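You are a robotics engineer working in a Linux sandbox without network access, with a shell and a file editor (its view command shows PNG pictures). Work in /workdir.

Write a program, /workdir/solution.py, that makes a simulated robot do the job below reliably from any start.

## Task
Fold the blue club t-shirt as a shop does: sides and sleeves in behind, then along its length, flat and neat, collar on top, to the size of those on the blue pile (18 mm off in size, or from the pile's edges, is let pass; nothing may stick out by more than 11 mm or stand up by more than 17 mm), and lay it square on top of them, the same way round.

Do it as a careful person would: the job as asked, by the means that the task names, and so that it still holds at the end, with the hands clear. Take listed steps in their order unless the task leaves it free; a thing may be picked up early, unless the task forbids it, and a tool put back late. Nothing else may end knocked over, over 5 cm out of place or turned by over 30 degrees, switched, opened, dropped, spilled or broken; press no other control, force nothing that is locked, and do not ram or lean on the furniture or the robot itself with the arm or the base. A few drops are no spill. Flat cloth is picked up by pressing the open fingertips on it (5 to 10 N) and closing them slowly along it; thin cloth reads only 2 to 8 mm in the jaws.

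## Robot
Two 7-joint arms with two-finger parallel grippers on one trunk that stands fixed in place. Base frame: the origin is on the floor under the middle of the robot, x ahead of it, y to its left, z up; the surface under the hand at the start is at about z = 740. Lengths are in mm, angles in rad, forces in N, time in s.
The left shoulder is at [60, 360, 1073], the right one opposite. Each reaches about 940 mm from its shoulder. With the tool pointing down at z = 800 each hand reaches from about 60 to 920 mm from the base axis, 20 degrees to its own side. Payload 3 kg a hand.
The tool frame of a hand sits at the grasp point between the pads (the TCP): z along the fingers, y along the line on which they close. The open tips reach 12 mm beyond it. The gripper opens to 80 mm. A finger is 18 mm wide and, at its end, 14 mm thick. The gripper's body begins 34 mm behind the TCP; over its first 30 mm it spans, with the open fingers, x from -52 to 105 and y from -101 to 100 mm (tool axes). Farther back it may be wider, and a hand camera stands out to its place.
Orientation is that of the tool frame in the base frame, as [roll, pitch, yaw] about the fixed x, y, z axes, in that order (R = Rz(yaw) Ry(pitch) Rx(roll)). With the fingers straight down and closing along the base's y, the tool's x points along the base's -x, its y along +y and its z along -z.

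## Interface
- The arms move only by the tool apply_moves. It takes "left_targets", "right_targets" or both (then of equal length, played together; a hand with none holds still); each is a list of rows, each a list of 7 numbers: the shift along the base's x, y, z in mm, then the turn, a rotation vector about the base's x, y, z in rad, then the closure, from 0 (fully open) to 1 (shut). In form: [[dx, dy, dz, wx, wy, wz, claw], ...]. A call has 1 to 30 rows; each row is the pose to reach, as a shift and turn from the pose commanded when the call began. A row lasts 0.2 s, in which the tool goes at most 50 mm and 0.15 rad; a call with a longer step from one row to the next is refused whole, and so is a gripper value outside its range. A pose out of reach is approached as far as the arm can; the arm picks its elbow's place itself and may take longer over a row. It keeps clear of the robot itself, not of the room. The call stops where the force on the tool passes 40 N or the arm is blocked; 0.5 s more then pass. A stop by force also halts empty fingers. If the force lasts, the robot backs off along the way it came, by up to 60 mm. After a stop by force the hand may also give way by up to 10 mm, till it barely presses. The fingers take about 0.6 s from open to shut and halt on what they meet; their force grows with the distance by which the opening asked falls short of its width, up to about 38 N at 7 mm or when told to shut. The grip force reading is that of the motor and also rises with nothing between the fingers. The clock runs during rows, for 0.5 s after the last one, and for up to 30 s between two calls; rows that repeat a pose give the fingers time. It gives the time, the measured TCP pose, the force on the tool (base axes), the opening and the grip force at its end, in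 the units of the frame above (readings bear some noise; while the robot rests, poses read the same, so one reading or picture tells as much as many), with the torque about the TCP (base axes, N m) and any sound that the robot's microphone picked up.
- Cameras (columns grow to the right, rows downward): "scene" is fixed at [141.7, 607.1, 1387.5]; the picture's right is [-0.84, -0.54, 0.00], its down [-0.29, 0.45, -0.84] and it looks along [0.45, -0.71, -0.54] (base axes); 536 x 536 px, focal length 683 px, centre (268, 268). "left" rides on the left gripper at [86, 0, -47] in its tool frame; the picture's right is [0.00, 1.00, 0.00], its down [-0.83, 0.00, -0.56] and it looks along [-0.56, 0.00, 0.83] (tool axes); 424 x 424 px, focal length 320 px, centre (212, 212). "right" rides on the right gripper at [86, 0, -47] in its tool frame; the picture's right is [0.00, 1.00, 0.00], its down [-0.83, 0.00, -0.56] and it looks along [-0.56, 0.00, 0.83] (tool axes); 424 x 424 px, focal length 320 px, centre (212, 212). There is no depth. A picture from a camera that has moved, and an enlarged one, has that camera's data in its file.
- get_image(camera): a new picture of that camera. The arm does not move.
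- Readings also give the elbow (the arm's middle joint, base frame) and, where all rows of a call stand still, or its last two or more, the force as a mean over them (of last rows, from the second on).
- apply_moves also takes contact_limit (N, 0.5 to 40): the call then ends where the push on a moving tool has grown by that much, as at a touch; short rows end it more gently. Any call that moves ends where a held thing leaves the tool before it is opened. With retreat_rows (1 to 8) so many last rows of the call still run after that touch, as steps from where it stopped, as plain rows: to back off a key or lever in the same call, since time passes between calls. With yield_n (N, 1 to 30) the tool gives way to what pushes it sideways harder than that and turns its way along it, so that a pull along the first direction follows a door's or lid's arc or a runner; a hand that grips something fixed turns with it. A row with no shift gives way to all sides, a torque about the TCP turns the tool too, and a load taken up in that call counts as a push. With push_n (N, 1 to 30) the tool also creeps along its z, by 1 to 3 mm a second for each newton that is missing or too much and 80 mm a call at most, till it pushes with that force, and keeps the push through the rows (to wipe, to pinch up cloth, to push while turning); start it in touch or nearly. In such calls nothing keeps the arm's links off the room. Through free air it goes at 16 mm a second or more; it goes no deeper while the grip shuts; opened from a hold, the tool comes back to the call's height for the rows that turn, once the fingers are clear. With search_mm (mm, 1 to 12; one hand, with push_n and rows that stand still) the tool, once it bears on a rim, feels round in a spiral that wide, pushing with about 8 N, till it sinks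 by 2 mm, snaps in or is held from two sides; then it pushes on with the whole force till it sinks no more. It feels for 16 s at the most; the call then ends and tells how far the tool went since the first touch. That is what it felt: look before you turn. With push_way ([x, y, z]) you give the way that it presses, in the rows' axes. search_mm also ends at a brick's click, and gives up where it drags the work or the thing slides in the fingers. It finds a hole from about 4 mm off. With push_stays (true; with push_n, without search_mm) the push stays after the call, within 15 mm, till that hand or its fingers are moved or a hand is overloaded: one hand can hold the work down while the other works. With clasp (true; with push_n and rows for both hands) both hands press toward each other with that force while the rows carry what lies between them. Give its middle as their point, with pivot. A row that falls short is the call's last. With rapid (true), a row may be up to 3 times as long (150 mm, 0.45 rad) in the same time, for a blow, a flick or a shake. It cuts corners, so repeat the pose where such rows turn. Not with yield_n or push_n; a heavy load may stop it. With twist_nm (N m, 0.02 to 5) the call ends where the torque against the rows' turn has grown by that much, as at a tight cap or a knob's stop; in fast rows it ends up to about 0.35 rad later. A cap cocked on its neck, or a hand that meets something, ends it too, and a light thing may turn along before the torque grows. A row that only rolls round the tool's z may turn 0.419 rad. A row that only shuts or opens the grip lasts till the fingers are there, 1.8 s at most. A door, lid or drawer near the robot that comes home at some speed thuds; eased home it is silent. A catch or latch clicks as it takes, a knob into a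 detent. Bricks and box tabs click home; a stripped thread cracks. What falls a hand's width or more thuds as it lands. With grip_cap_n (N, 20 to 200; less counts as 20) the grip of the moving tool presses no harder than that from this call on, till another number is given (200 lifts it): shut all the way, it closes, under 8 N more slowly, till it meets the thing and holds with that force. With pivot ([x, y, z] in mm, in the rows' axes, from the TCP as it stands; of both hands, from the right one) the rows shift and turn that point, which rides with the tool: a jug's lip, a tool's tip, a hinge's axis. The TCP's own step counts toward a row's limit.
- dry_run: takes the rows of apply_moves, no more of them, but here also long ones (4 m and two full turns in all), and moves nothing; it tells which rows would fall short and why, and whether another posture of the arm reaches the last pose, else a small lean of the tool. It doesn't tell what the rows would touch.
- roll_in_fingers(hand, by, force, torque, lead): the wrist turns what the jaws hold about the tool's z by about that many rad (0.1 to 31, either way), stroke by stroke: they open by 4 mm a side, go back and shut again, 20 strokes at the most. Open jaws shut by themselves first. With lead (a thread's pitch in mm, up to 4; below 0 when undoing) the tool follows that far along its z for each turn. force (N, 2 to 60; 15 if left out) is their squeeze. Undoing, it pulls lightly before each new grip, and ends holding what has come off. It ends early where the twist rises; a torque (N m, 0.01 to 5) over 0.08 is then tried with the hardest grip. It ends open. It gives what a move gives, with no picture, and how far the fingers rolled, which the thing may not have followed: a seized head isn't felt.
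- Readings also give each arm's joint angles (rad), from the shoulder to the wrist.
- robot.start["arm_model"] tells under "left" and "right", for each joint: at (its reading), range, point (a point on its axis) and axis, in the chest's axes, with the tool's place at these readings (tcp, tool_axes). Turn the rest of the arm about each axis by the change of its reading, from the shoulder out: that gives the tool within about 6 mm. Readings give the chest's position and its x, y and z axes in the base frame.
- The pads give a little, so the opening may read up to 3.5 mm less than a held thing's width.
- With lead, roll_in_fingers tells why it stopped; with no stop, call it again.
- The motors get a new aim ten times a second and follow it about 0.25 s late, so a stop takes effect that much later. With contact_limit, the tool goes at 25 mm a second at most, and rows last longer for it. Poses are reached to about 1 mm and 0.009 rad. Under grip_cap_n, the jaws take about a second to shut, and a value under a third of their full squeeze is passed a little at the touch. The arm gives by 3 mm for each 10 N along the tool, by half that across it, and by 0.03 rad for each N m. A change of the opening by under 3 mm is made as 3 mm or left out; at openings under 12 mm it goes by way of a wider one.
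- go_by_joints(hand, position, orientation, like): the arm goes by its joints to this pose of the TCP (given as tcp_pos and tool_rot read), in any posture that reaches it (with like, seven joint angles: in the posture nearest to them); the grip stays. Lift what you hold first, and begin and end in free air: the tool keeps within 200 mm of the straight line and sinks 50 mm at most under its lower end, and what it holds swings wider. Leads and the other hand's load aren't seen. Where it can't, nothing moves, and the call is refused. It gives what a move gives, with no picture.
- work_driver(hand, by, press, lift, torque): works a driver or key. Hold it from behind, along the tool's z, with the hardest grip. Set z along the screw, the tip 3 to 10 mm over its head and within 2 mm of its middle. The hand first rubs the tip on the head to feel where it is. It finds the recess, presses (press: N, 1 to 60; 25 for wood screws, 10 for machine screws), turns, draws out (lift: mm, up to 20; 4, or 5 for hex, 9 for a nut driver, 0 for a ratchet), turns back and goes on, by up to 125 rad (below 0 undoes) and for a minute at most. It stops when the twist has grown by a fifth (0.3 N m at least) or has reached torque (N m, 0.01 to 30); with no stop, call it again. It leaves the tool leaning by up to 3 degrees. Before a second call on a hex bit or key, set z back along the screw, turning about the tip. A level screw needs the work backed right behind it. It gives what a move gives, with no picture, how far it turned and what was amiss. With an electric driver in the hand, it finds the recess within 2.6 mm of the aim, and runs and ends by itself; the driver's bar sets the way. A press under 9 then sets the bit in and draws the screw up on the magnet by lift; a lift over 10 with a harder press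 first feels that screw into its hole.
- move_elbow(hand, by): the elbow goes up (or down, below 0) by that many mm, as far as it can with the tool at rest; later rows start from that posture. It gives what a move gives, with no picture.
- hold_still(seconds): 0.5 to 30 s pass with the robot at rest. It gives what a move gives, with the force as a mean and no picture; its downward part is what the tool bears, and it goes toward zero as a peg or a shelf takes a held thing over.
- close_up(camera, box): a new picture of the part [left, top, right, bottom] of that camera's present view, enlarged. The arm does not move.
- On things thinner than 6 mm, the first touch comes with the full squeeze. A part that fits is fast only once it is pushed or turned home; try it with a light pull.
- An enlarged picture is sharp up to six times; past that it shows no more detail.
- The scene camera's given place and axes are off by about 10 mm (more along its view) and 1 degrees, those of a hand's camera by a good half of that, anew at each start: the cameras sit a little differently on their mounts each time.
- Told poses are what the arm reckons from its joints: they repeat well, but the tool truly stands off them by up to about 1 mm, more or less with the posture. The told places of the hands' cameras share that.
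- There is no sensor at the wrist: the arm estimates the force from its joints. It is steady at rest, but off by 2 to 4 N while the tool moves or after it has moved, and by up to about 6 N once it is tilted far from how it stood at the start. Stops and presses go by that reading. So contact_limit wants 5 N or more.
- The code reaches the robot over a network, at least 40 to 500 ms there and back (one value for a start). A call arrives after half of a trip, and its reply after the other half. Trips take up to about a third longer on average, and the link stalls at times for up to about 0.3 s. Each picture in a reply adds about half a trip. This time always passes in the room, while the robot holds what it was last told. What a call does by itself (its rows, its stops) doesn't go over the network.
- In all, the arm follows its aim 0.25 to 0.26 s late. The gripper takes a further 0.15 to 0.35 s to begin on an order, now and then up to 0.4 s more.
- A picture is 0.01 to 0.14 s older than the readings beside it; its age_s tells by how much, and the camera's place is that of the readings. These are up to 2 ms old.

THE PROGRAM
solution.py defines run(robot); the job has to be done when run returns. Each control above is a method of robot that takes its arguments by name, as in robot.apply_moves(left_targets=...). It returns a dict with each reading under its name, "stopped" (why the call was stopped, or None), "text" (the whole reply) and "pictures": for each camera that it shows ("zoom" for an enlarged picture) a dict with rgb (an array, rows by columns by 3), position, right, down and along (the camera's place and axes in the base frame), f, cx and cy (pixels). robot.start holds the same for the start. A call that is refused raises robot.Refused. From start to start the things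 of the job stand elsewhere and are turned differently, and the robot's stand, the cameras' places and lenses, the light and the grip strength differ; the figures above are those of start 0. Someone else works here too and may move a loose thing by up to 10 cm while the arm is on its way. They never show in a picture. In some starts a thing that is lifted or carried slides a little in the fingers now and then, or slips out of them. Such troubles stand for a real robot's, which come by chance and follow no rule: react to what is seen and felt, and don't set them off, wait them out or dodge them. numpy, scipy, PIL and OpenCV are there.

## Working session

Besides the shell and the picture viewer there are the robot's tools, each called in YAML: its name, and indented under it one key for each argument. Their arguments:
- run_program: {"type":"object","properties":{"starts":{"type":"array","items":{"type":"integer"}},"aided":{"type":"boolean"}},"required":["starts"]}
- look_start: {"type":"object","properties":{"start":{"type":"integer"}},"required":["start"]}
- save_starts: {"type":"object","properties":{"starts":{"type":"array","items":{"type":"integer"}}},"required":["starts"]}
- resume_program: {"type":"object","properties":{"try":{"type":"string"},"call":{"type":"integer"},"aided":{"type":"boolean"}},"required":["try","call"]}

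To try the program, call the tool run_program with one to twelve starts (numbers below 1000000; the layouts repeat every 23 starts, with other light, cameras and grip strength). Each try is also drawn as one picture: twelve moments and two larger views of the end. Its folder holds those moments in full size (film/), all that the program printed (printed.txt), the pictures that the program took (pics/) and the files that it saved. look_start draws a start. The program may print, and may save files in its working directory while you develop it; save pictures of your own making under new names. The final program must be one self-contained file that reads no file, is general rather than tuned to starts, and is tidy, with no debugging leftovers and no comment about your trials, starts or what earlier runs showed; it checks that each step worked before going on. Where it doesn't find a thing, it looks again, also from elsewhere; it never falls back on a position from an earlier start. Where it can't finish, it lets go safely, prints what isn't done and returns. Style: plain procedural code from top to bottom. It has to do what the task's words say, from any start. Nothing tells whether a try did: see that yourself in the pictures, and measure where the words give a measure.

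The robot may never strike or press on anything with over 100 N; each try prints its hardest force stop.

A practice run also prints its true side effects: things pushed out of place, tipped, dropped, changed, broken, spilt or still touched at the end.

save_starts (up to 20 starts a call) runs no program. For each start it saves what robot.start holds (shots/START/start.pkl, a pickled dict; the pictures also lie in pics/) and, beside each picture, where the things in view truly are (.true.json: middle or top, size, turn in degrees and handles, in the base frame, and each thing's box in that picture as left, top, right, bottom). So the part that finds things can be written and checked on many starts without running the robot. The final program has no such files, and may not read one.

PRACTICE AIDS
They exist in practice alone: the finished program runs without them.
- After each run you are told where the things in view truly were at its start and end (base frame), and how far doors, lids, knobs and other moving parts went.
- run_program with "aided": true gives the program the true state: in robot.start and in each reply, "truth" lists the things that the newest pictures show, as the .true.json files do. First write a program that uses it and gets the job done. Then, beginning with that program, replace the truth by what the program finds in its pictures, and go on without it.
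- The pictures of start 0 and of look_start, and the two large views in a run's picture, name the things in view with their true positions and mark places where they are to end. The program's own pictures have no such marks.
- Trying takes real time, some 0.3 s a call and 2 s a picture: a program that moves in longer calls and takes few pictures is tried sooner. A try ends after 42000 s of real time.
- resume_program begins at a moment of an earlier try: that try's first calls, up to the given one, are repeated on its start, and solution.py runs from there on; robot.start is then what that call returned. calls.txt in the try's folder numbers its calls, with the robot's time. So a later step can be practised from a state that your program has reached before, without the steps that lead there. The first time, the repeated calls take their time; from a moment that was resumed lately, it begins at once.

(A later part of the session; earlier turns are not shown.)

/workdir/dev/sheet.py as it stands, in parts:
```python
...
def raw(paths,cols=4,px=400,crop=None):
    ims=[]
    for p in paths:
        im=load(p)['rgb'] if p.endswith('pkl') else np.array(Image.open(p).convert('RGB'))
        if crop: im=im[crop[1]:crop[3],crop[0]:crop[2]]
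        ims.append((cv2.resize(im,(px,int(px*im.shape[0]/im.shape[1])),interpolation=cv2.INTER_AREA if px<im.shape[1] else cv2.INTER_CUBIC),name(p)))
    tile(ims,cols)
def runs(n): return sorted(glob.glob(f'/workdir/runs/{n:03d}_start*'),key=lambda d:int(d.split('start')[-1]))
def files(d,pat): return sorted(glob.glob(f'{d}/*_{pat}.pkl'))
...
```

run_program:
  starts: [0,1,3,4,5,7,9,12,14,18,19,22]
  aided: true

```text
start 0: the program ran to its end; ended at 168 s after 74 calls; force stops 0; side effects: none; picture: runs/013_start0/film.png
truly, at the start (base frame, mm): blue club t-shirt middle [577.0, 90.0, 742.0], its own corners (two of the hem, then the upper outer ends) [[311.0, 263.0, 742.0], [324.0, -102.0, 743.0], [713.0, -180.0, 743.0], [694.0, 368.0, 743.0]], the middle of its top edge [801.0, 97.0, 742.0], 100% lying open; folded blue t-shirt middle [580.0, -407.0, 771.0], turned -84.0 degrees; folded blue t-shirt middle [592.0, -398.0, 750.0], turned -87.0 degrees
truly, at the end (base frame, mm): blue club t-shirt middle [592.0, -410.0, 800.0], its own corners (two of the hem, then the upper outer ends) [[686.0, -366.0, 788.0], [699.0, -430.0, 794.0], [632.0, -384.0, 820.0], [626.0, -412.0, 795.0]], the middle of its top edge [690.0, -408.0, 783.0], 23% lying open; folded blue t-shirt middle [580.0, -407.0, 771.0], turned -84.0 degrees; folded blue t-shirt middle [592.0, -398.0, 750.0], turned -87.0 degrees; address label middle [530.0, -650.0, 815.0], turned -90.0 degrees; label feeder middle [556.0, -650.0, 777.0], turned -90.0 degrees; green wheel box middle [408.0, -655.0, 760.0], turned -90.0 degrees; red motor box middle [308.0, -612.0, 764.0], turned -90.0 degrees; blue servo box middle [310.0, -694.0, 757.0], turned -90.0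 degrees
truly, parts that move: brown carton left wall turns from 90 (shut) to 0 (open) degrees: 2 at the start, 2 to 2 on the way, 2 at the end; brown carton left bottom flap turns from 90 (shut) to 0 (open) degrees: 0 at the start, 0 to 0 on the way, 0 at the end; brown carton left top flap turns from 90 (shut) to 0 (open) degrees: 0 at the start, 0 to 0 on the way, 0 at the end

start 1: the program ran to its end; ended at 166 s after 83 calls; force stops 0; side effects: none; picture: runs/013_start1/film.png
truly, at the start (base frame, mm): blue club t-shirt middle [507.0, -2.0, 742.0], its own corners (two of the hem, then the upper outer ends) [[257.0, 192.0, 742.0], [239.0, -172.0, 743.0], [620.0, -283.0, 743.0], [647.0, 265.0, 743.0]], the middle of its top edge [731.0, -13.0, 742.0], 100% lying open; folded blue t-shirt middle [717.0, -397.0, 771.0], turned -65.0 degrees; folded blue t-shirt middle [725.0, -388.0, 750.0], turned -68.0 degrees
truly, at the end (base frame, mm): blue club t-shirt middle [738.0, -383.0, 802.0], its own corners (two of the hem, then the upper outer ends) [[787.0, -317.0, 791.0], [851.0, -355.0, 777.0], [767.0, -338.0, 807.0], [750.0, -350.0, 804.0]], the middle of its top edge [839.0, -343.0, 794.0], 21% lying open; folded blue t-shirt middle [717.0, -397.0, 771.0], turned -65.0 degrees; folded blue t-shirt middle [725.0, -388.0, 750.0], turned -68.0 degrees; address label middle [530.0, -650.0, 815.0], turned -90.0 degrees; label feeder middle [556.0, -650.0, 777.0], turned -90.0 degrees; green wheel box middle [408.0, -655.0, 760.0], turned -90.0 degrees
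truly, parts that move: brown carton left wall turns from 90 (shut) to 0 (open) degrees: 2 at the start, 2 to 2 on the way, 2 at the end; brown carton left bottom flap turns from 90 (shut) to 0 (open) degrees: 0 at the start, 0 to 0 on the way, 0 at the end; brown carton left top flap turns from 90 (shut) to 0 (open) degrees: 0 at the start, 0 to 0 on the way, 0 at the end

start 3: the program ran to its end; ended at 174 s after 76 calls; force stops 0; side effects: none; picture: runs/013_start3/film.png
truly, at the start (base frame, mm): blue club t-shirt middle [531.0, -52.0, 742.0], its own corners (two of the hem, then the upper outer ends) [[247.0, 91.0, 742.0], [301.0, -270.0, 743.0], [697.0, -305.0, 743.0], [616.0, 238.0, 743.0]], the middle of its top edge [753.0, -19.0, 742.0], 100% lying open; folded blue t-shirt middle [555.0, -565.0, 771.0], turned -75.0 degrees; folded blue t-shirt middle [565.0, -552.0, 750.0], turned -78.0 degrees
truly, at the end (base frame, mm): blue club t-shirt middle [552.0, -562.0, 798.0], its own corners (two of the hem, then the upper outer ends) [[632.0, -492.0, 788.0], [662.0, -543.0, 786.0], [599.0, -517.0, 811.0], [595.0, -561.0, 809.0]], the middle of its top edge [665.0, -527.0, 809.0], 25% lying open; folded blue t-shirt middle [555.0, -565.0, 771.0], turned -75.0 degrees; folded blue t-shirt middle [565.0, -552.0, 750.0], turned -78.0 degrees; address label middle [530.0, -800.0, 815.0], turned -90.0 degrees; label feeder middle [556.0, -800.0, 777.0], turned -90.0 degrees; green wheel box middle [408.0, -805.0, 760.0], turned -90.0 degrees; red motor box middle [308.0, -762.0, 764.0], turned -90.0 degrees; blue servo box middle [310.0, -844.0, 757.0], turned -90.0 degrees
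truly, parts that move: brown carton left wall turns from 90 (shut) to 0 (open) degrees: 2 at the start, 2 to 2 on the way, 2 at the end; brown carton left bottom flap turns from 90 (shut) to 0 (open) degrees: 0 at the start, 0 to 0 on the way, 0 at the end

start 4: the program ran to its end; ended at 192 s after 83 calls; force stops 0; side effects: none; picture: runs/013_start4/film.png
truly, at the start (base frame, mm): blue club t-shirt middle [557.0, 49.0, 742.0], its own corners (two of the hem, then the upper outer ends) [[329.0, 269.0, 742.0], [272.0, -91.0, 743.0], [639.0, -242.0, 743.0], [725.0, 300.0, 743.0]], the middle of its top edge [778.0, 14.0, 742.0], 100% lying open; folded blue t-shirt middle [525.0, -415.0, 771.0], turned -85.0 degrees; folded blue t-shirt middle [537.0, -408.0, 750.0], turned -88.0 degrees
truly, at the end (base frame, mm): blue club t-shirt middle [533.0, -416.0, 798.0], its own corners (two of the hem, then the upper outer ends) [[639.0, -384.0, 787.0], [623.0, -414.0, 796.0], [561.0, -359.0, 798.0], [575.0, -409.0, 795.0]], the middle of its top edge [650.0, -423.0, 805.0], 22% lying open; folded blue t-shirt middle [525.0, -415.0, 771.0], turned -85.0 degrees; folded blue t-shirt middle [537.0, -408.0, 750.0], turned -88.0 degrees; address label middle [530.0, -650.0, 815.0], turned -90.0 degrees; red motor box middle [308.0, -612.0, 764.0], turned -90.0 degrees; green wheel box middle [408.0, -655.0, 760.0], turned -90.0 degrees; label feeder middle [556.0, -650.0, 777.0], turned -90.0 degrees; blue servo box middle [310.0, -694.0, 757.0], turned -90.0 degrees
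truly, parts that move: brown carton left wall turns from 90 (shut) to 0 (open) degrees: 2 at the start, 2 to 2 on the way, 2 at the end; brown carton left bottom flap turns from 90 (shut) to 0 (open) degrees: 0 at the start, 0 to 0 on the way, 0 at the end; brown carton left top flap turns from 90 (shut) to 0 (open) degrees: 0 at the start, 0 to 0 on the way, 0 at the end

start 5: the program ran to its end; ended at 187 s after 97 calls; force stops 0; side effects: none; picture: runs/013_start5/film.png
truly, at the start (base frame, mm): blue club t-shirt middle [584.0, 133.0, 742.0], its own corners (two of the hem, then the upper outer ends) [[277.0, 211.0, 742.0], [407.0, -130.0, 743.0], [801.0, -78.0, 743.0], [605.0, 435.0, 743.0]], the middle of its top edge [794.0, 213.0, 742.0], 100% lying open; folded blue t-shirt middle [655.0, -333.0, 771.0], turned -93.0 degrees; folded blue t-shirt middle [664.0, -333.0, 750.0], turned -96.0 degrees
truly, at the end (base frame, mm): blue club t-shirt middle [741.0, -325.0, 795.0], its own corners (two of the hem, then the upper outer ends) [[738.0, -310.0, 789.0], [685.0, -245.0, 788.0], [804.0, -268.0, 743.0], [799.0, -348.0, 752.0]], the middle of its top edge [786.0, -240.0, 753.0], 20% lying open; folded blue t-shirt middle [655.0, -333.0, 771.0], turned -93.0 degrees; folded blue t-shirt middle [664.0, -333.0, 750.0], turned -96.0 degrees; address label middle [530.0, -600.0, 815.0], turned -90.0 degrees; label feeder middle [556.0, -600.0, 777.0], turned -90.0 degrees
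truly, parts that move: brown carton left bottom flap turns from 90 (shut) to 0 (open) degrees: 0 at the start, 0 to 0 on the way, 0 at the end; brown carton front bottom flap turns from 90 (shut) to 0 (open) degrees: 0 at the start, 0 to 0 on the way, 0 at the end

start 7: the program ran to its end; ended at 195 s after 79 calls; force stops 0; side effects: none; picture: runs/013_start7/film.png
truly, at the start (base frame, mm): blue club t-shirt middle [547.0, 45.0, 742.0], its own corners (two of the hem, then the upper outer ends) [[332.0, 279.0, 742.0], [254.0, -78.0, 743.0], [612.0, -250.0, 743.0], [729.0, 286.0, 743.0]], the middle of its top edge [766.0, -2.0, 742.0], 100% lying open; folded blue t-shirt middle [603.0, -425.0, 771.0], turned -98.0 degrees; folded blue t-shirt middle [613.0, -429.0, 750.0], turned -100.0 degrees
truly, at the end (base frame, mm): blue club t-shirt middle [635.0, -428.0, 806.0], its own corners (two of the hem, then the upper outer ends) [[705.0, -406.0, 784.0], [709.0, -469.0, 786.0], [670.0, -388.0, 820.0], [654.0, -400.0, 807.0]], the middle of its top edge [725.0, -438.0, 788.0], 19% lying open; folded blue t-shirt middle [603.0, -425.0, 771.0], turned -98.0 degrees; folded blue t-shirt middle [613.0, -429.0, 750.0], turned -100.0 degrees; address label middle [530.0, -700.0, 815.0], turned -90.0 degrees; label feeder middle [556.0, -700.0, 777.0], turned -90.0 degrees; green wheel box middle [408.0, -705.0, 760.0], turned -90.0 degrees; red motor box middle [308.0, -662.0, 764.0], turned -90.0 degrees
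truly, parts that move: brown carton left wall turns from 90 (shut) to 0 (open) degrees: 2 at the start, 2 to 2 on the way, 2 at the end

start 9: the program ran to its end; ended at 181 s after 77 calls; force stops 0; side effects: none; picture: runs/013_start9/film.png
truly, at the start (base frame, mm): blue club t-shirt middle [538.0, -84.0, 742.0], its own corners (two of the hem, then the upper outer ends) [[297.0, 122.0, 742.0], [262.0, -241.0, 743.0], [639.0, -369.0, 743.0], [690.0, 178.0, 743.0]], the middle of its top edge [761.0, -105.0, 742.0], 100% lying open; folded blue t-shirt middle [677.0, -556.0, 771.0], turned -73.0 degrees; folded blue t-shirt middle [687.0, -543.0, 750.0], turned -76.0 degrees
truly, at the end (base frame, mm): blue club t-shirt middle [699.0, -547.0, 802.0], its own corners (two of the hem, then the upper outer ends) [[765.0, -502.0, 794.0], [805.0, -554.0, 783.0], [709.0, -490.0, 795.0], [730.0, -561.0, 788.0]], the middle of its top edge [800.0, -525.0, 794.0], 21% lying open; folded blue t-shirt middle [677.0, -556.0, 771.0], turned -73.0 degrees; folded blue t-shirt middle [687.0, -543.0, 750.0], turned -76.0 degrees; address label middle [530.0, -800.0, 815.0], turned -90.0 degrees; label feeder middle [556.0, -800.0, 777.0], turned -90.0 degrees; green wheel box middle [408.0, -805.0, 760.0], turned -90.0 degrees

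start 12: the program ran to its end; ended at 185 s after 79 calls; force stops 0; side effects: none; picture: runs/013_start12/film.png
truly, at the start (base frame, mm): blue club t-shirt middle [535.0, 58.0, 742.0], its own corners (two of the hem, then the upper outer ends) [[308.0, 279.0, 742.0], [249.0, -81.0, 743.0], [616.0, -234.0, 743.0], [704.0, 308.0, 743.0]], the middle of its top edge [756.0, 22.0, 742.0], 100% lying open; folded blue t-shirt middle [697.0, -452.0, 771.0], turned -66.0 degrees; folded blue t-shirt middle [704.0, -443.0, 750.0], turned -69.0 degrees
truly, at the end (base frame, mm): blue club t-shirt middle [679.0, -456.0, 806.0], its own corners (two of the hem, then the upper outer ends) [[769.0, -395.0, 789.0], [755.0, -512.0, 783.0], [739.0, -425.0, 828.0], [713.0, -464.0, 816.0]], the middle of its top edge [767.0, -418.0, 794.0], 19% lying open; folded blue t-shirt middle [697.0, -452.0, 771.0], turned -66.0 degrees; folded blue t-shirt middle [704.0, -443.0, 750.0], turned -69.0 degrees; address label middle [530.0, -700.0, 815.0], turned -90.0 degrees; label feeder middle [556.0, -700.0, 777.0], turned -90.0 degrees; green wheel box middle [408.0, -705.0, 760.0], turned -90.0 degrees
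truly, parts that move: brown carton left wall turns from 90 (shut) to 0 (open) degrees: 2 at the start, 2 to 2 on the way, 2 at the end

start 14: the program ran to its end; ended at 190 s after 79 calls; force stops 0; side effects: none; picture: runs/013_start14/film.png
truly, at the start (base frame, mm): blue club t-shirt middle [552.0, -4.0, 742.0], its own corners (two of the hem, then the upper outer ends) [[283.0, 164.0, 742.0], [303.0, -201.0, 743.0], [694.0, -271.0, 743.0], [664.0, 277.0, 743.0]], the middle of its top edge [776.0, 8.0, 742.0], 100% lying open; folded blue t-shirt middle [679.0, -449.0, 771.0], turned -101.0 degrees; folded blue t-shirt middle [689.0, -453.0, 750.0], turned -103.0 degrees
truly, at the end (base frame, mm): blue club t-shirt middle [687.0, -452.0, 800.0], its own corners (two of the hem, then the upper outer ends) [[792.0, -444.0, 790.0], [801.0, -516.0, 786.0], [735.0, -422.0, 812.0], [706.0, -447.0, 805.0]], the middle of its top edge [789.0, -491.0, 801.0], 23% lying open; folded blue t-shirt middle [679.0, -449.0, 771.0], turned -101.0 degrees; folded blue t-shirt middle [689.0, -453.0, 750.0], turned -103.0 degrees; address label middle [530.0, -700.0, 815.0], turned -90.0 degrees; label feeder middle [556.0, -700.0, 777.0], turned -90.0 degrees; green wheel box middle [408.0, -705.0, 760.0], turned -90.0 degrees
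truly, parts that move: brown carton left bottom flap turns from 90 (shut) to 0 (open) degrees: 0 at the start, 0 to 0 on the way, 0 at the end; brown carton left wall turns from 90 (shut) to 0 (open) degrees: 2 at the start, 2 to 2 on the way, 2 at the end

start 18: the program ran to its end; ended at 175 s after 81 calls; force stops 0; side effects: none; picture: runs/013_start18/film.png
truly, at the start (base frame, mm): blue club t-shirt middle [539.0, -72.0, 742.0], its own corners (two of the hem, then the upper outer ends) [[253.0, 65.0, 742.0], [313.0, -295.0, 743.0], [709.0, -322.0, 743.0], [619.0, 219.0, 743.0]], the middle of its top edge [760.0, -35.0, 742.0], 100% lying open; folded blue t-shirt middle [564.0, -547.0, 771.0], turned -102.0 degrees; folded blue t-shirt middle [573.0, -550.0, 750.0], turned -104.0 degrees; address label middle [530.0, -800.0, 815.0], turned -90.0 degrees
truly, at the end (base frame, mm): blue club t-shirt middle [546.0, -548.0, 797.0], its own corners (two of the hem, then the upper outer ends) [[632.0, -560.0, 784.0], [640.0, -591.0, 790.0], [611.0, -502.0, 809.0], [586.0, -577.0, 788.0]], the middle of its top edge [659.0, -595.0, 783.0], 26% lying open; folded blue t-shirt middle [564.0, -547.0, 771.0], turned -102.0 degrees; folded blue t-shirt middle [573.0, -550.0, 750.0], turned -104.0 degrees; address label middle [530.0, -800.0, 815.0], turned -90.0 degrees; label feeder middle [556.0, -800.0, 777.0], turned -90.0 degrees; green wheel box middle [408.0, -805.0, 760.0], turned -90.0 degrees; red motor box middle [308.0, -762.0, 764.0], turned -90.0 degrees

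start 19: the program ran to its end; ended at 194 s after 84 calls; force stops 0; side effects: none; picture: runs/013_start19/film.png
truly, at the start (base frame, mm): blue club t-shirt middle [532.0, 142.0, 742.0], its own corners (two of the hem, then the upper outer ends) [[273.0, 326.0, 742.0], [271.0, -39.0, 743.0], [657.0, -133.0, 743.0], [661.0, 416.0, 743.0]], the middle of its top edge [756.0, 141.0, 742.0], 100% lying open; folded blue t-shirt middle [593.0, -384.0, 771.0], turned -86.0 degrees; folded blue t-shirt middle [604.0, -377.0, 750.0], turned -89.0 degrees
truly, at the end (base frame, mm): blue club t-shirt middle [646.0, -371.0, 802.0], its own corners (two of the hem, then the upper outer ends) [[693.0, -348.0, 784.0], [692.0, -443.0, 786.0], [677.0, -370.0, 794.0], [666.0, -362.0, 798.0]], the middle of its top edge [740.0, -346.0, 745.0], 22% lying open; folded blue t-shirt middle [593.0, -384.0, 771.0], turned -86.0 degrees; folded blue t-shirt middle [604.0, -377.0, 750.0], turned -89.0 degrees; address label middle [530.0, -600.0, 815.0], turned -90.0 degrees; label feeder middle [556.0, -600.0, 777.0], turned -90.0 degrees; green wheel box middle [408.0, -605.0, 760.0], turned -90.0 degrees; red motor box middle [308.0, -562.0, 764.0], turned -90.0 degrees; blue servo box middle [310.0, -644.0, 757.0], turned -90.0 degrees
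truly, parts that move: brown carton left wall turns from 90 (shut) to 0 (open) degrees: 2 at the start, 2 to 2 on the way, 2 at the end

start 22: the program ran to its end; ended at 181 s after 80 calls; force stops 0; side effects: none; picture: runs/013_start22/film.png
truly, at the start (base frame, mm): blue club t-shirt middle [579.0, -81.0, 742.0], its own corners (two of the hem, then the upper outer ends) [[336.0, 124.0, 742.0], [304.0, -239.0, 743.0], [681.0, -365.0, 743.0], [730.0, 182.0, 743.0]], the middle of its top edge [802.0, -100.0, 742.0], 100% lying open; folded blue t-shirt middle [617.0, -561.0, 771.0], turned -83.0 degrees; folded blue t-shirt middle [629.0, -551.0, 750.0], turned -86.0 degrees
truly, at the end (base frame, mm): blue club t-shirt middle [656.0, -558.0, 804.0], its own corners (two of the hem, then the upper outer ends) [[722.0, -523.0, 789.0], [755.0, -603.0, 776.0], [673.0, -533.0, 803.0], [695.0, -564.0, 802.0]], the middle of its top edge [754.0, -570.0, 787.0], 20% lying open; folded blue t-shirt middle [617.0, -561.0, 771.0], turned -83.0 degrees; folded blue t-shirt middle [629.0, -551.0, 750.0], turned -86.0 degrees; address label middle [580.0, -800.0, 815.0], turned -90.0 degrees; label feeder middle [606.0, -800.0, 777.0], turned -90.0 degrees; green wheel box middle [458.0, -805.0, 760.0], turned -90.0 degrees; red motor box middle [358.0, -762.0, 764.0], turned -90.0 degrees; blue servo box middle [360.0, -844.0, 757.0], turned -90.0 degrees
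truly, parts that move: brown carton left top flap turns from 90 (shut) to 0 (open) degrees: 0 at the start, 0 to 0 on the way, 0 at the end; brown carton left wall turns from 90 (shut) to 0 (open) degrees: 2 at the start, 2 to 2 on the way, 2 at the end
```

```bash
cd /workdir/dev && for s in 0 1 3 4 5 7 9 12 14 18 19 22; do echo "== $s"; grep -E "^   (strip|bundle|placed)|!!|REFUSED" ../runs/013_start$s/log.txt | cut -c1-190; grep -E "^\[(bundle|placed)" ../runs/013_start$s/log.txt | grep -o "^\[[a-z]*\]\|top [0-9.]*" | tr '\n' ' '; echo; done
python3 - <<'E'
import sys; sys.path.insert(0,'/workdir/dev')
from sheet import *
raw([files(d,'bundle')[-1] for d in runs(13)],4,400)
E
cp /tmp/m.png /tmp/m1.png
python3 - <<'E'
import sys; sys.path.insert(0,'/workdir/dev')
from sheet import *
raw([files(d,'placed')[-1] for d in runs(13)],4,400)
E
```

```text
== 0
   strip [549.1 156.1] 8.2 196.4 488.6 L [103. 103. 100.  99.  98.  96.  97. 101. 100.] R [ 99.  99. 100. 100.  99.  97.  97.  96.  95.]
   bundle [535.3 132.1] 7.7 215.2 247.6 L [ 96.  96. 100. 104. 107. 108. 112. 114. 109.] R [ 80. 103. 101. 103. 109. 110. 113. 113. 113.]
   placed [ 593.3 -412.7] 3.8 201.1 251.4 L [ 81.  94.  97.  99. 102. 102. 103. 103.  98.] R [ 83.  84.  92. 101. 106. 106. 103.  99.  92.]
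[bundle] top 784.0 [placed] top 830.0 
== 1
   strip [526.6 146.7] 6.3 199.7 497.1 L [ 96.  98. 100. 101. 101.  99.  99.  99.  96.] R [101. 100. 100. 101. 101. 100.  99.  98.  98.]
   bundle [521.9 117.8] -0.5 216.1 252.1 L [ 95. 102. 102. 103. 106. 110. 112. 114. 112.] R [ 51. 102. 102. 105. 106. 109. 112. 115. 113.]
   placed [ 726.6 -389.4] 27.8 200.9 254.4 L [ 50.  95.  96.  95. 102. 104. 104. 104.  99.] R [ 85.  87.  94.  98. 101. 105. 105. 100.  92.]
[bundle] top 774.0 [placed] top 836.0 
== 3
   strip [522.6 141.8] 6.0 197.9 492.3 L [ 97.  98.  99. 100. 100.  98.  98.  99.  99.] R [99. 99. 99. 99. 99. 99. 98. 98. 94.]
   bundle [536.2 122.2] 4.9 222.3 249.5 L [ 97. 101. 102. 106. 110. 113. 115. 119. 119.] R [ 98. 100. 103. 106. 109. 111. 117. 120. 120.]
   placed [ 558.8 -561.9] 18.7 205.5 245.8 L [ 82.  94.  97. 100. 103. 104. 105. 106. 102.] R [ 84.  94.  96. 100. 102. 104. 105. 106.  92.]
[bundle] top 778.0 [placed] top 827.0 
== 4
   strip [542.9 155.5] 7.0 184.3 489.4 L [97. 96. 93. 92. 92. 91. 92. 95. 96.] R [95. 93. 92. 92. 93. 92. 91. 92. 91.]
   bundle [540.4 138.8] 9.8 196.6 251.8 L [ 87.  93.  94.  97. 100. 100. 100. 101.  95.] R [ 92.  94.  96.  95.  97.  99. 101. 100.  99.]
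   placed [ 533.7 -415.6] 4.2 191.2 245.7 L [74. 93. 94. 94. 95. 96. 97. 97. 86.] R [86. 88. 93. 98. 97. 98. 96. 96. 92.]
[bundle] top 773.0 [placed] top 831.0 
== 5
   strip [550.5 215.6] 7.3 188.7 488.9 L [96. 99. 97. 95. 94. 94. 94. 96. 95.] R [93. 95. 95. 96. 96. 95. 93. 92. 89.]
   !! None ['right hand out of reach, approached as far as the arm can: row 14 (row 14: the arm is stretched; short by 6.0 mm and 0.0 rad)'] [[699.0, 266.0, 1021.0, -83.0, 1.0, -10.0], [711.
   !! None ['right hand out of reach, approached as far as the arm can: row 1 (row 1: the arm is stretched; short by 17.0 mm and 0.0 rad)'] [[434.0, 232.0, 771.0, -83.0, 1.0, -10.0], [447.0,
   !! None ['right hand out of reach, approached as far as the arm can: row 1 (row 1: the arm is stretched; short by 18.0 mm and 0.0 rad)'] [[685.0, 266.0, 1120.0, -83.0, 1.0, -10.0], [680.0
   !! None ["left hand out of reach, approached as far as the arm can: row 4 (row 4: the arm would meet the robot's body; short by 40.0 mm and 0.0 rad)"] [[344.0, 195.0, 1013.0, -180.0, 34.0
   bundle [705.  252.1] -1.2 205.5 184.1 L [-17.  92. 101. 100.  98. 103. 115. 112.  65.] R [ 70. 106. 102.  97.  98. 101. 107. 109. 106.]
   !! None ['left hand out of reach, approached as far as the arm can: row 3 (row 3: joint 1, 3, 5, 6 at its end (1 is at the shoulder); short by 5.0 mm and 0.035 rad)'] [[731.0, 484.0, 905.
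   !! None ['left hand out of reach, approached as far as the arm can: row 1 (row 1: joint 1, 3, 5, 6 at its end (1 is at the shoulder); short by 34.0 mm and 0.052 rad)'] [[380.0, 560.0, 106
   !! None ['right hand out of reach, approached as far as the arm can: row 1 (row 1: the arm is stretched; short by 45.0 mm and 0.0 rad)'] [[648.0, 253.0, 781.0, 179.0, 18.0, -0.0]]
   !! None ['right hand out of reach, approached as far as the arm can: row 4 (row 4: the arm is stretched; short by 10.0 mm and 0.0 rad)'] [[648.0, 253.0, 763.0, 179.0, 18.0, -0.0]]
   !! None ['right hand out of reach, approached as far as the arm can: row 1 (row 1: the arm is stretched; short by 17.0 mm and 0.0 rad)'] [[767.0, 251.0, 1000.0, 179.0, 18.0, -0.0]]
   placed [ 697.7 -332.6] 2.4 183.2 309.4 L [ 34.  99.  98.  96.  92.  93. 101.  73.  80.] R [ 78.  85.  93.  98. 101. 104.  85.  77.  36.]
[bundle] top 859.0 [placed] top 846.0 
== 7
   strip [540.1 165.3] 5.5 198.0 492.5 L [ 98. 100.  99.  99.  99.  98. 100. 103. 105.] R [104.  98.  98.  98. 100. 100.  99. 100. 100.]
   bundle [526.9 148.4] 4.8 209.9 249.1 L [101. 100. 101. 103. 105. 106. 107. 108. 105.] R [ 96. 103. 102. 102. 102. 103. 107. 109. 110.]
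   placed [ 607.7 -425.6] -6.4 202.0 237.6 L [ 66.  92.  93.  93. 101. 106. 108. 107. 104.] R [ 86.  88.  93.  97.  98. 100. 108. 110. 107.]
[bundle] top 777.0 [placed] top 843.0 
== 9
   strip [521.6 144.1] 7.6 191.6 493.6 L [96. 97. 97. 98. 97. 95. 93. 94. 92.] R [98. 99. 98. 96. 96. 96. 95. 93. 91.]
   bundle [540.2 120.9] 8.8 213.6 253.8 L [ 99.  97. 100. 102. 105. 108. 112. 114. 113.] R [ 96.  99. 100. 101. 105. 108. 112. 113. 114.]
   placed [ 688.6 -550.4] 19.9 202.8 252.4 L [ 47.  95.  95.  94. 102. 106. 106. 105. 102.] R [ 84.  88.  94.  98. 112. 110. 107. 104.  99.]
[bundle] top 777.0 [placed] top 841.0 
== 12
   strip [524.4 170.8] 6.5 195.4 496.3 L [ 94.  96.  97.  97.  98.  97.  98. 101. 102.] R [94. 96. 96. 97. 99. 99. 98. 98. 98.]
   !! None ['right hand out of reach, approached as far as the arm can: row 16 (row 16: the arm is stretched; short by 16.0 mm and 0.0 rad)'] [[698.0, 231.0, 1025.0, -84.0, 0.0, -0.0], [712.
   bundle [536.6 150.3] 6.6 197.1 254.6 L [ 91.  97.  97.  97.  98. 101. 103. 101.  99.] R [ 94.  97.  97.  96.  97.  99. 102. 101.  97.]
   placed [ 681.9 -456.9] 23.3 190.5 241.5 L [16. 83. 91. 94. 95. 97. 96. 98. 97.] R [28. 89. 89. 94. 96. 97. 97. 96. 95.]
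[bundle] top 783.0 [placed] top 848.0 
== 14
   strip [532. 147.] 7.9 198.9 491.8 L [ 96.  98.  99. 100. 101. 100.  99. 100. 100.] R [102.  99.  99. 100. 100.  99.  99. 100.  99.]
   !! stopped in row 2 (left hand): the force on the tool changed by as much as was asked; the commanded pose now lies on the row's line, as far along as the tool got [] [[522.0, 200.0, 757.
   bundle [538.8 120.3] 6.2 222.5 248.1 L [104. 102. 103. 107. 111. 114. 116. 118. 107.] R [101. 102. 104. 108. 111. 113. 115. 117. 118.]
   placed [ 686.5 -452.4] -8.7 198.4 246.8 L [ 69.  95.  96. 100. 103. 103. 101.  95.  95.] R [ 83.  87.  93. 102. 104. 101.  99.  98.  91.]
[bundle] top 784.0 [placed] top 833.0 
== 18
   strip [527.1 142. ] 8.4 183.7 488.4 L [90. 91. 92. 93. 94. 92. 90. 90. 90.] R [92. 93. 93. 93. 92. 91. 91. 90. 90.]
   !! stopped in row 2 (left hand): the force on the tool changed by as much as was asked; the commanded pose now lies on the row's line, as far along as the tool got [] [[518.0, 183.0, 757.
   bundle [542.5 120. ] 10.1 197.6 252.0 L [ 94.  94.  93.  96.  98. 101. 104. 103.  99.] R [ 89.  94.  95.  95.  97. 100. 102. 104. 105.]
   placed [ 555.8 -551.5] -14.4 201.1 249.5 L [ 88.  93.  95.  97. 100. 102. 103. 106. 102.] R [ 87.  93.  94.  98. 100. 103. 104. 104. 103.]
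[bundle] top 772.0 [placed] top 824.0 
== 19
   strip [522.8 207.8] 8.1 183.5 491.7 L [95. 93. 92. 91. 91. 91. 92. 94. 94.] R [90. 91. 91. 92. 92. 92. 92. 91. 91.]
   !! None ['right hand out of reach, approached as far as the arm can: row 15 (row 15: the arm is stretched; short by 18.0 mm and 0.0 rad)'] [[696.0, 268.0, 1023.0, -82.0, 0.0, 0.0], [714.0
   !! None ['right hand out of reach, approached as far as the arm can: row 1 (row 1: the arm is stretched; short by 23.0 mm and 0.0 rad)'] [[431.0, 230.0, 771.0, -82.0, -0.0, 0.0], [448.0, 
   !! None ['right hand out of reach, approached as far as the arm can: row 1 (row 1: the arm is stretched; short by 18.0 mm and 0.0 rad)'] [[683.0, 268.0, 1122.0, -82.0, -0.0, 0.0], [670.0,
   bundle [669.3 166.5] -22.5 186.3 198.4 L [86. 96. 95. 98. 99. 96. 88. 77. 59.] R [  7.  31.  54.  90. 121. 115. 104.  83.  86.]
   !! stopped in row 3 (right hand): the force on the tool changed by as much as was asked; the commanded pose now lies on the row's line, as far along as the tool got [] [[638.0, 180.0, 763
   !! None ['right hand out of reach, approached as far as the arm can: row 8 (row 8: the arm is stretched; short by 27.0 mm and 0.0 rad)'] [[720.0, 145.0, 962.0, 67.0, 3.0, 6.0]]
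   placed [ 609.7 -385. ] 2.0 207.8 261.3 L [ 81.  91.  94.  96.  97. 107. 112. 116. 115.] R [ 86.  91.  95.  97.  96.  95. 112. 118.  86.]
[bundle] top 836.0 [placed] top 875.0 
== 22
   strip [547.3 142.8] 9.0 199.9 494.9 L [ 46. 102. 101. 101. 101.  99.  97.  99.  97.] R [103. 104. 102. 100. 101. 100.  98.  97.  95.]
   bundle [532.1 118.7] 13.2 217.0 254.7 L [101. 102. 105. 105. 105. 108. 113. 118. 113.] R [ 98. 102. 102. 104. 107. 111. 113. 114. 112.]
   placed [ 633.9 -564.1] 2.1 210.5 259.0 L [ 82.  90.  94.  97. 111. 112. 113. 114. 112.] R [ 80.  93.  96.  98.  96. 114. 119. 111. 104.]
[bundle] top 773.0 [placed] top 844.0 
```

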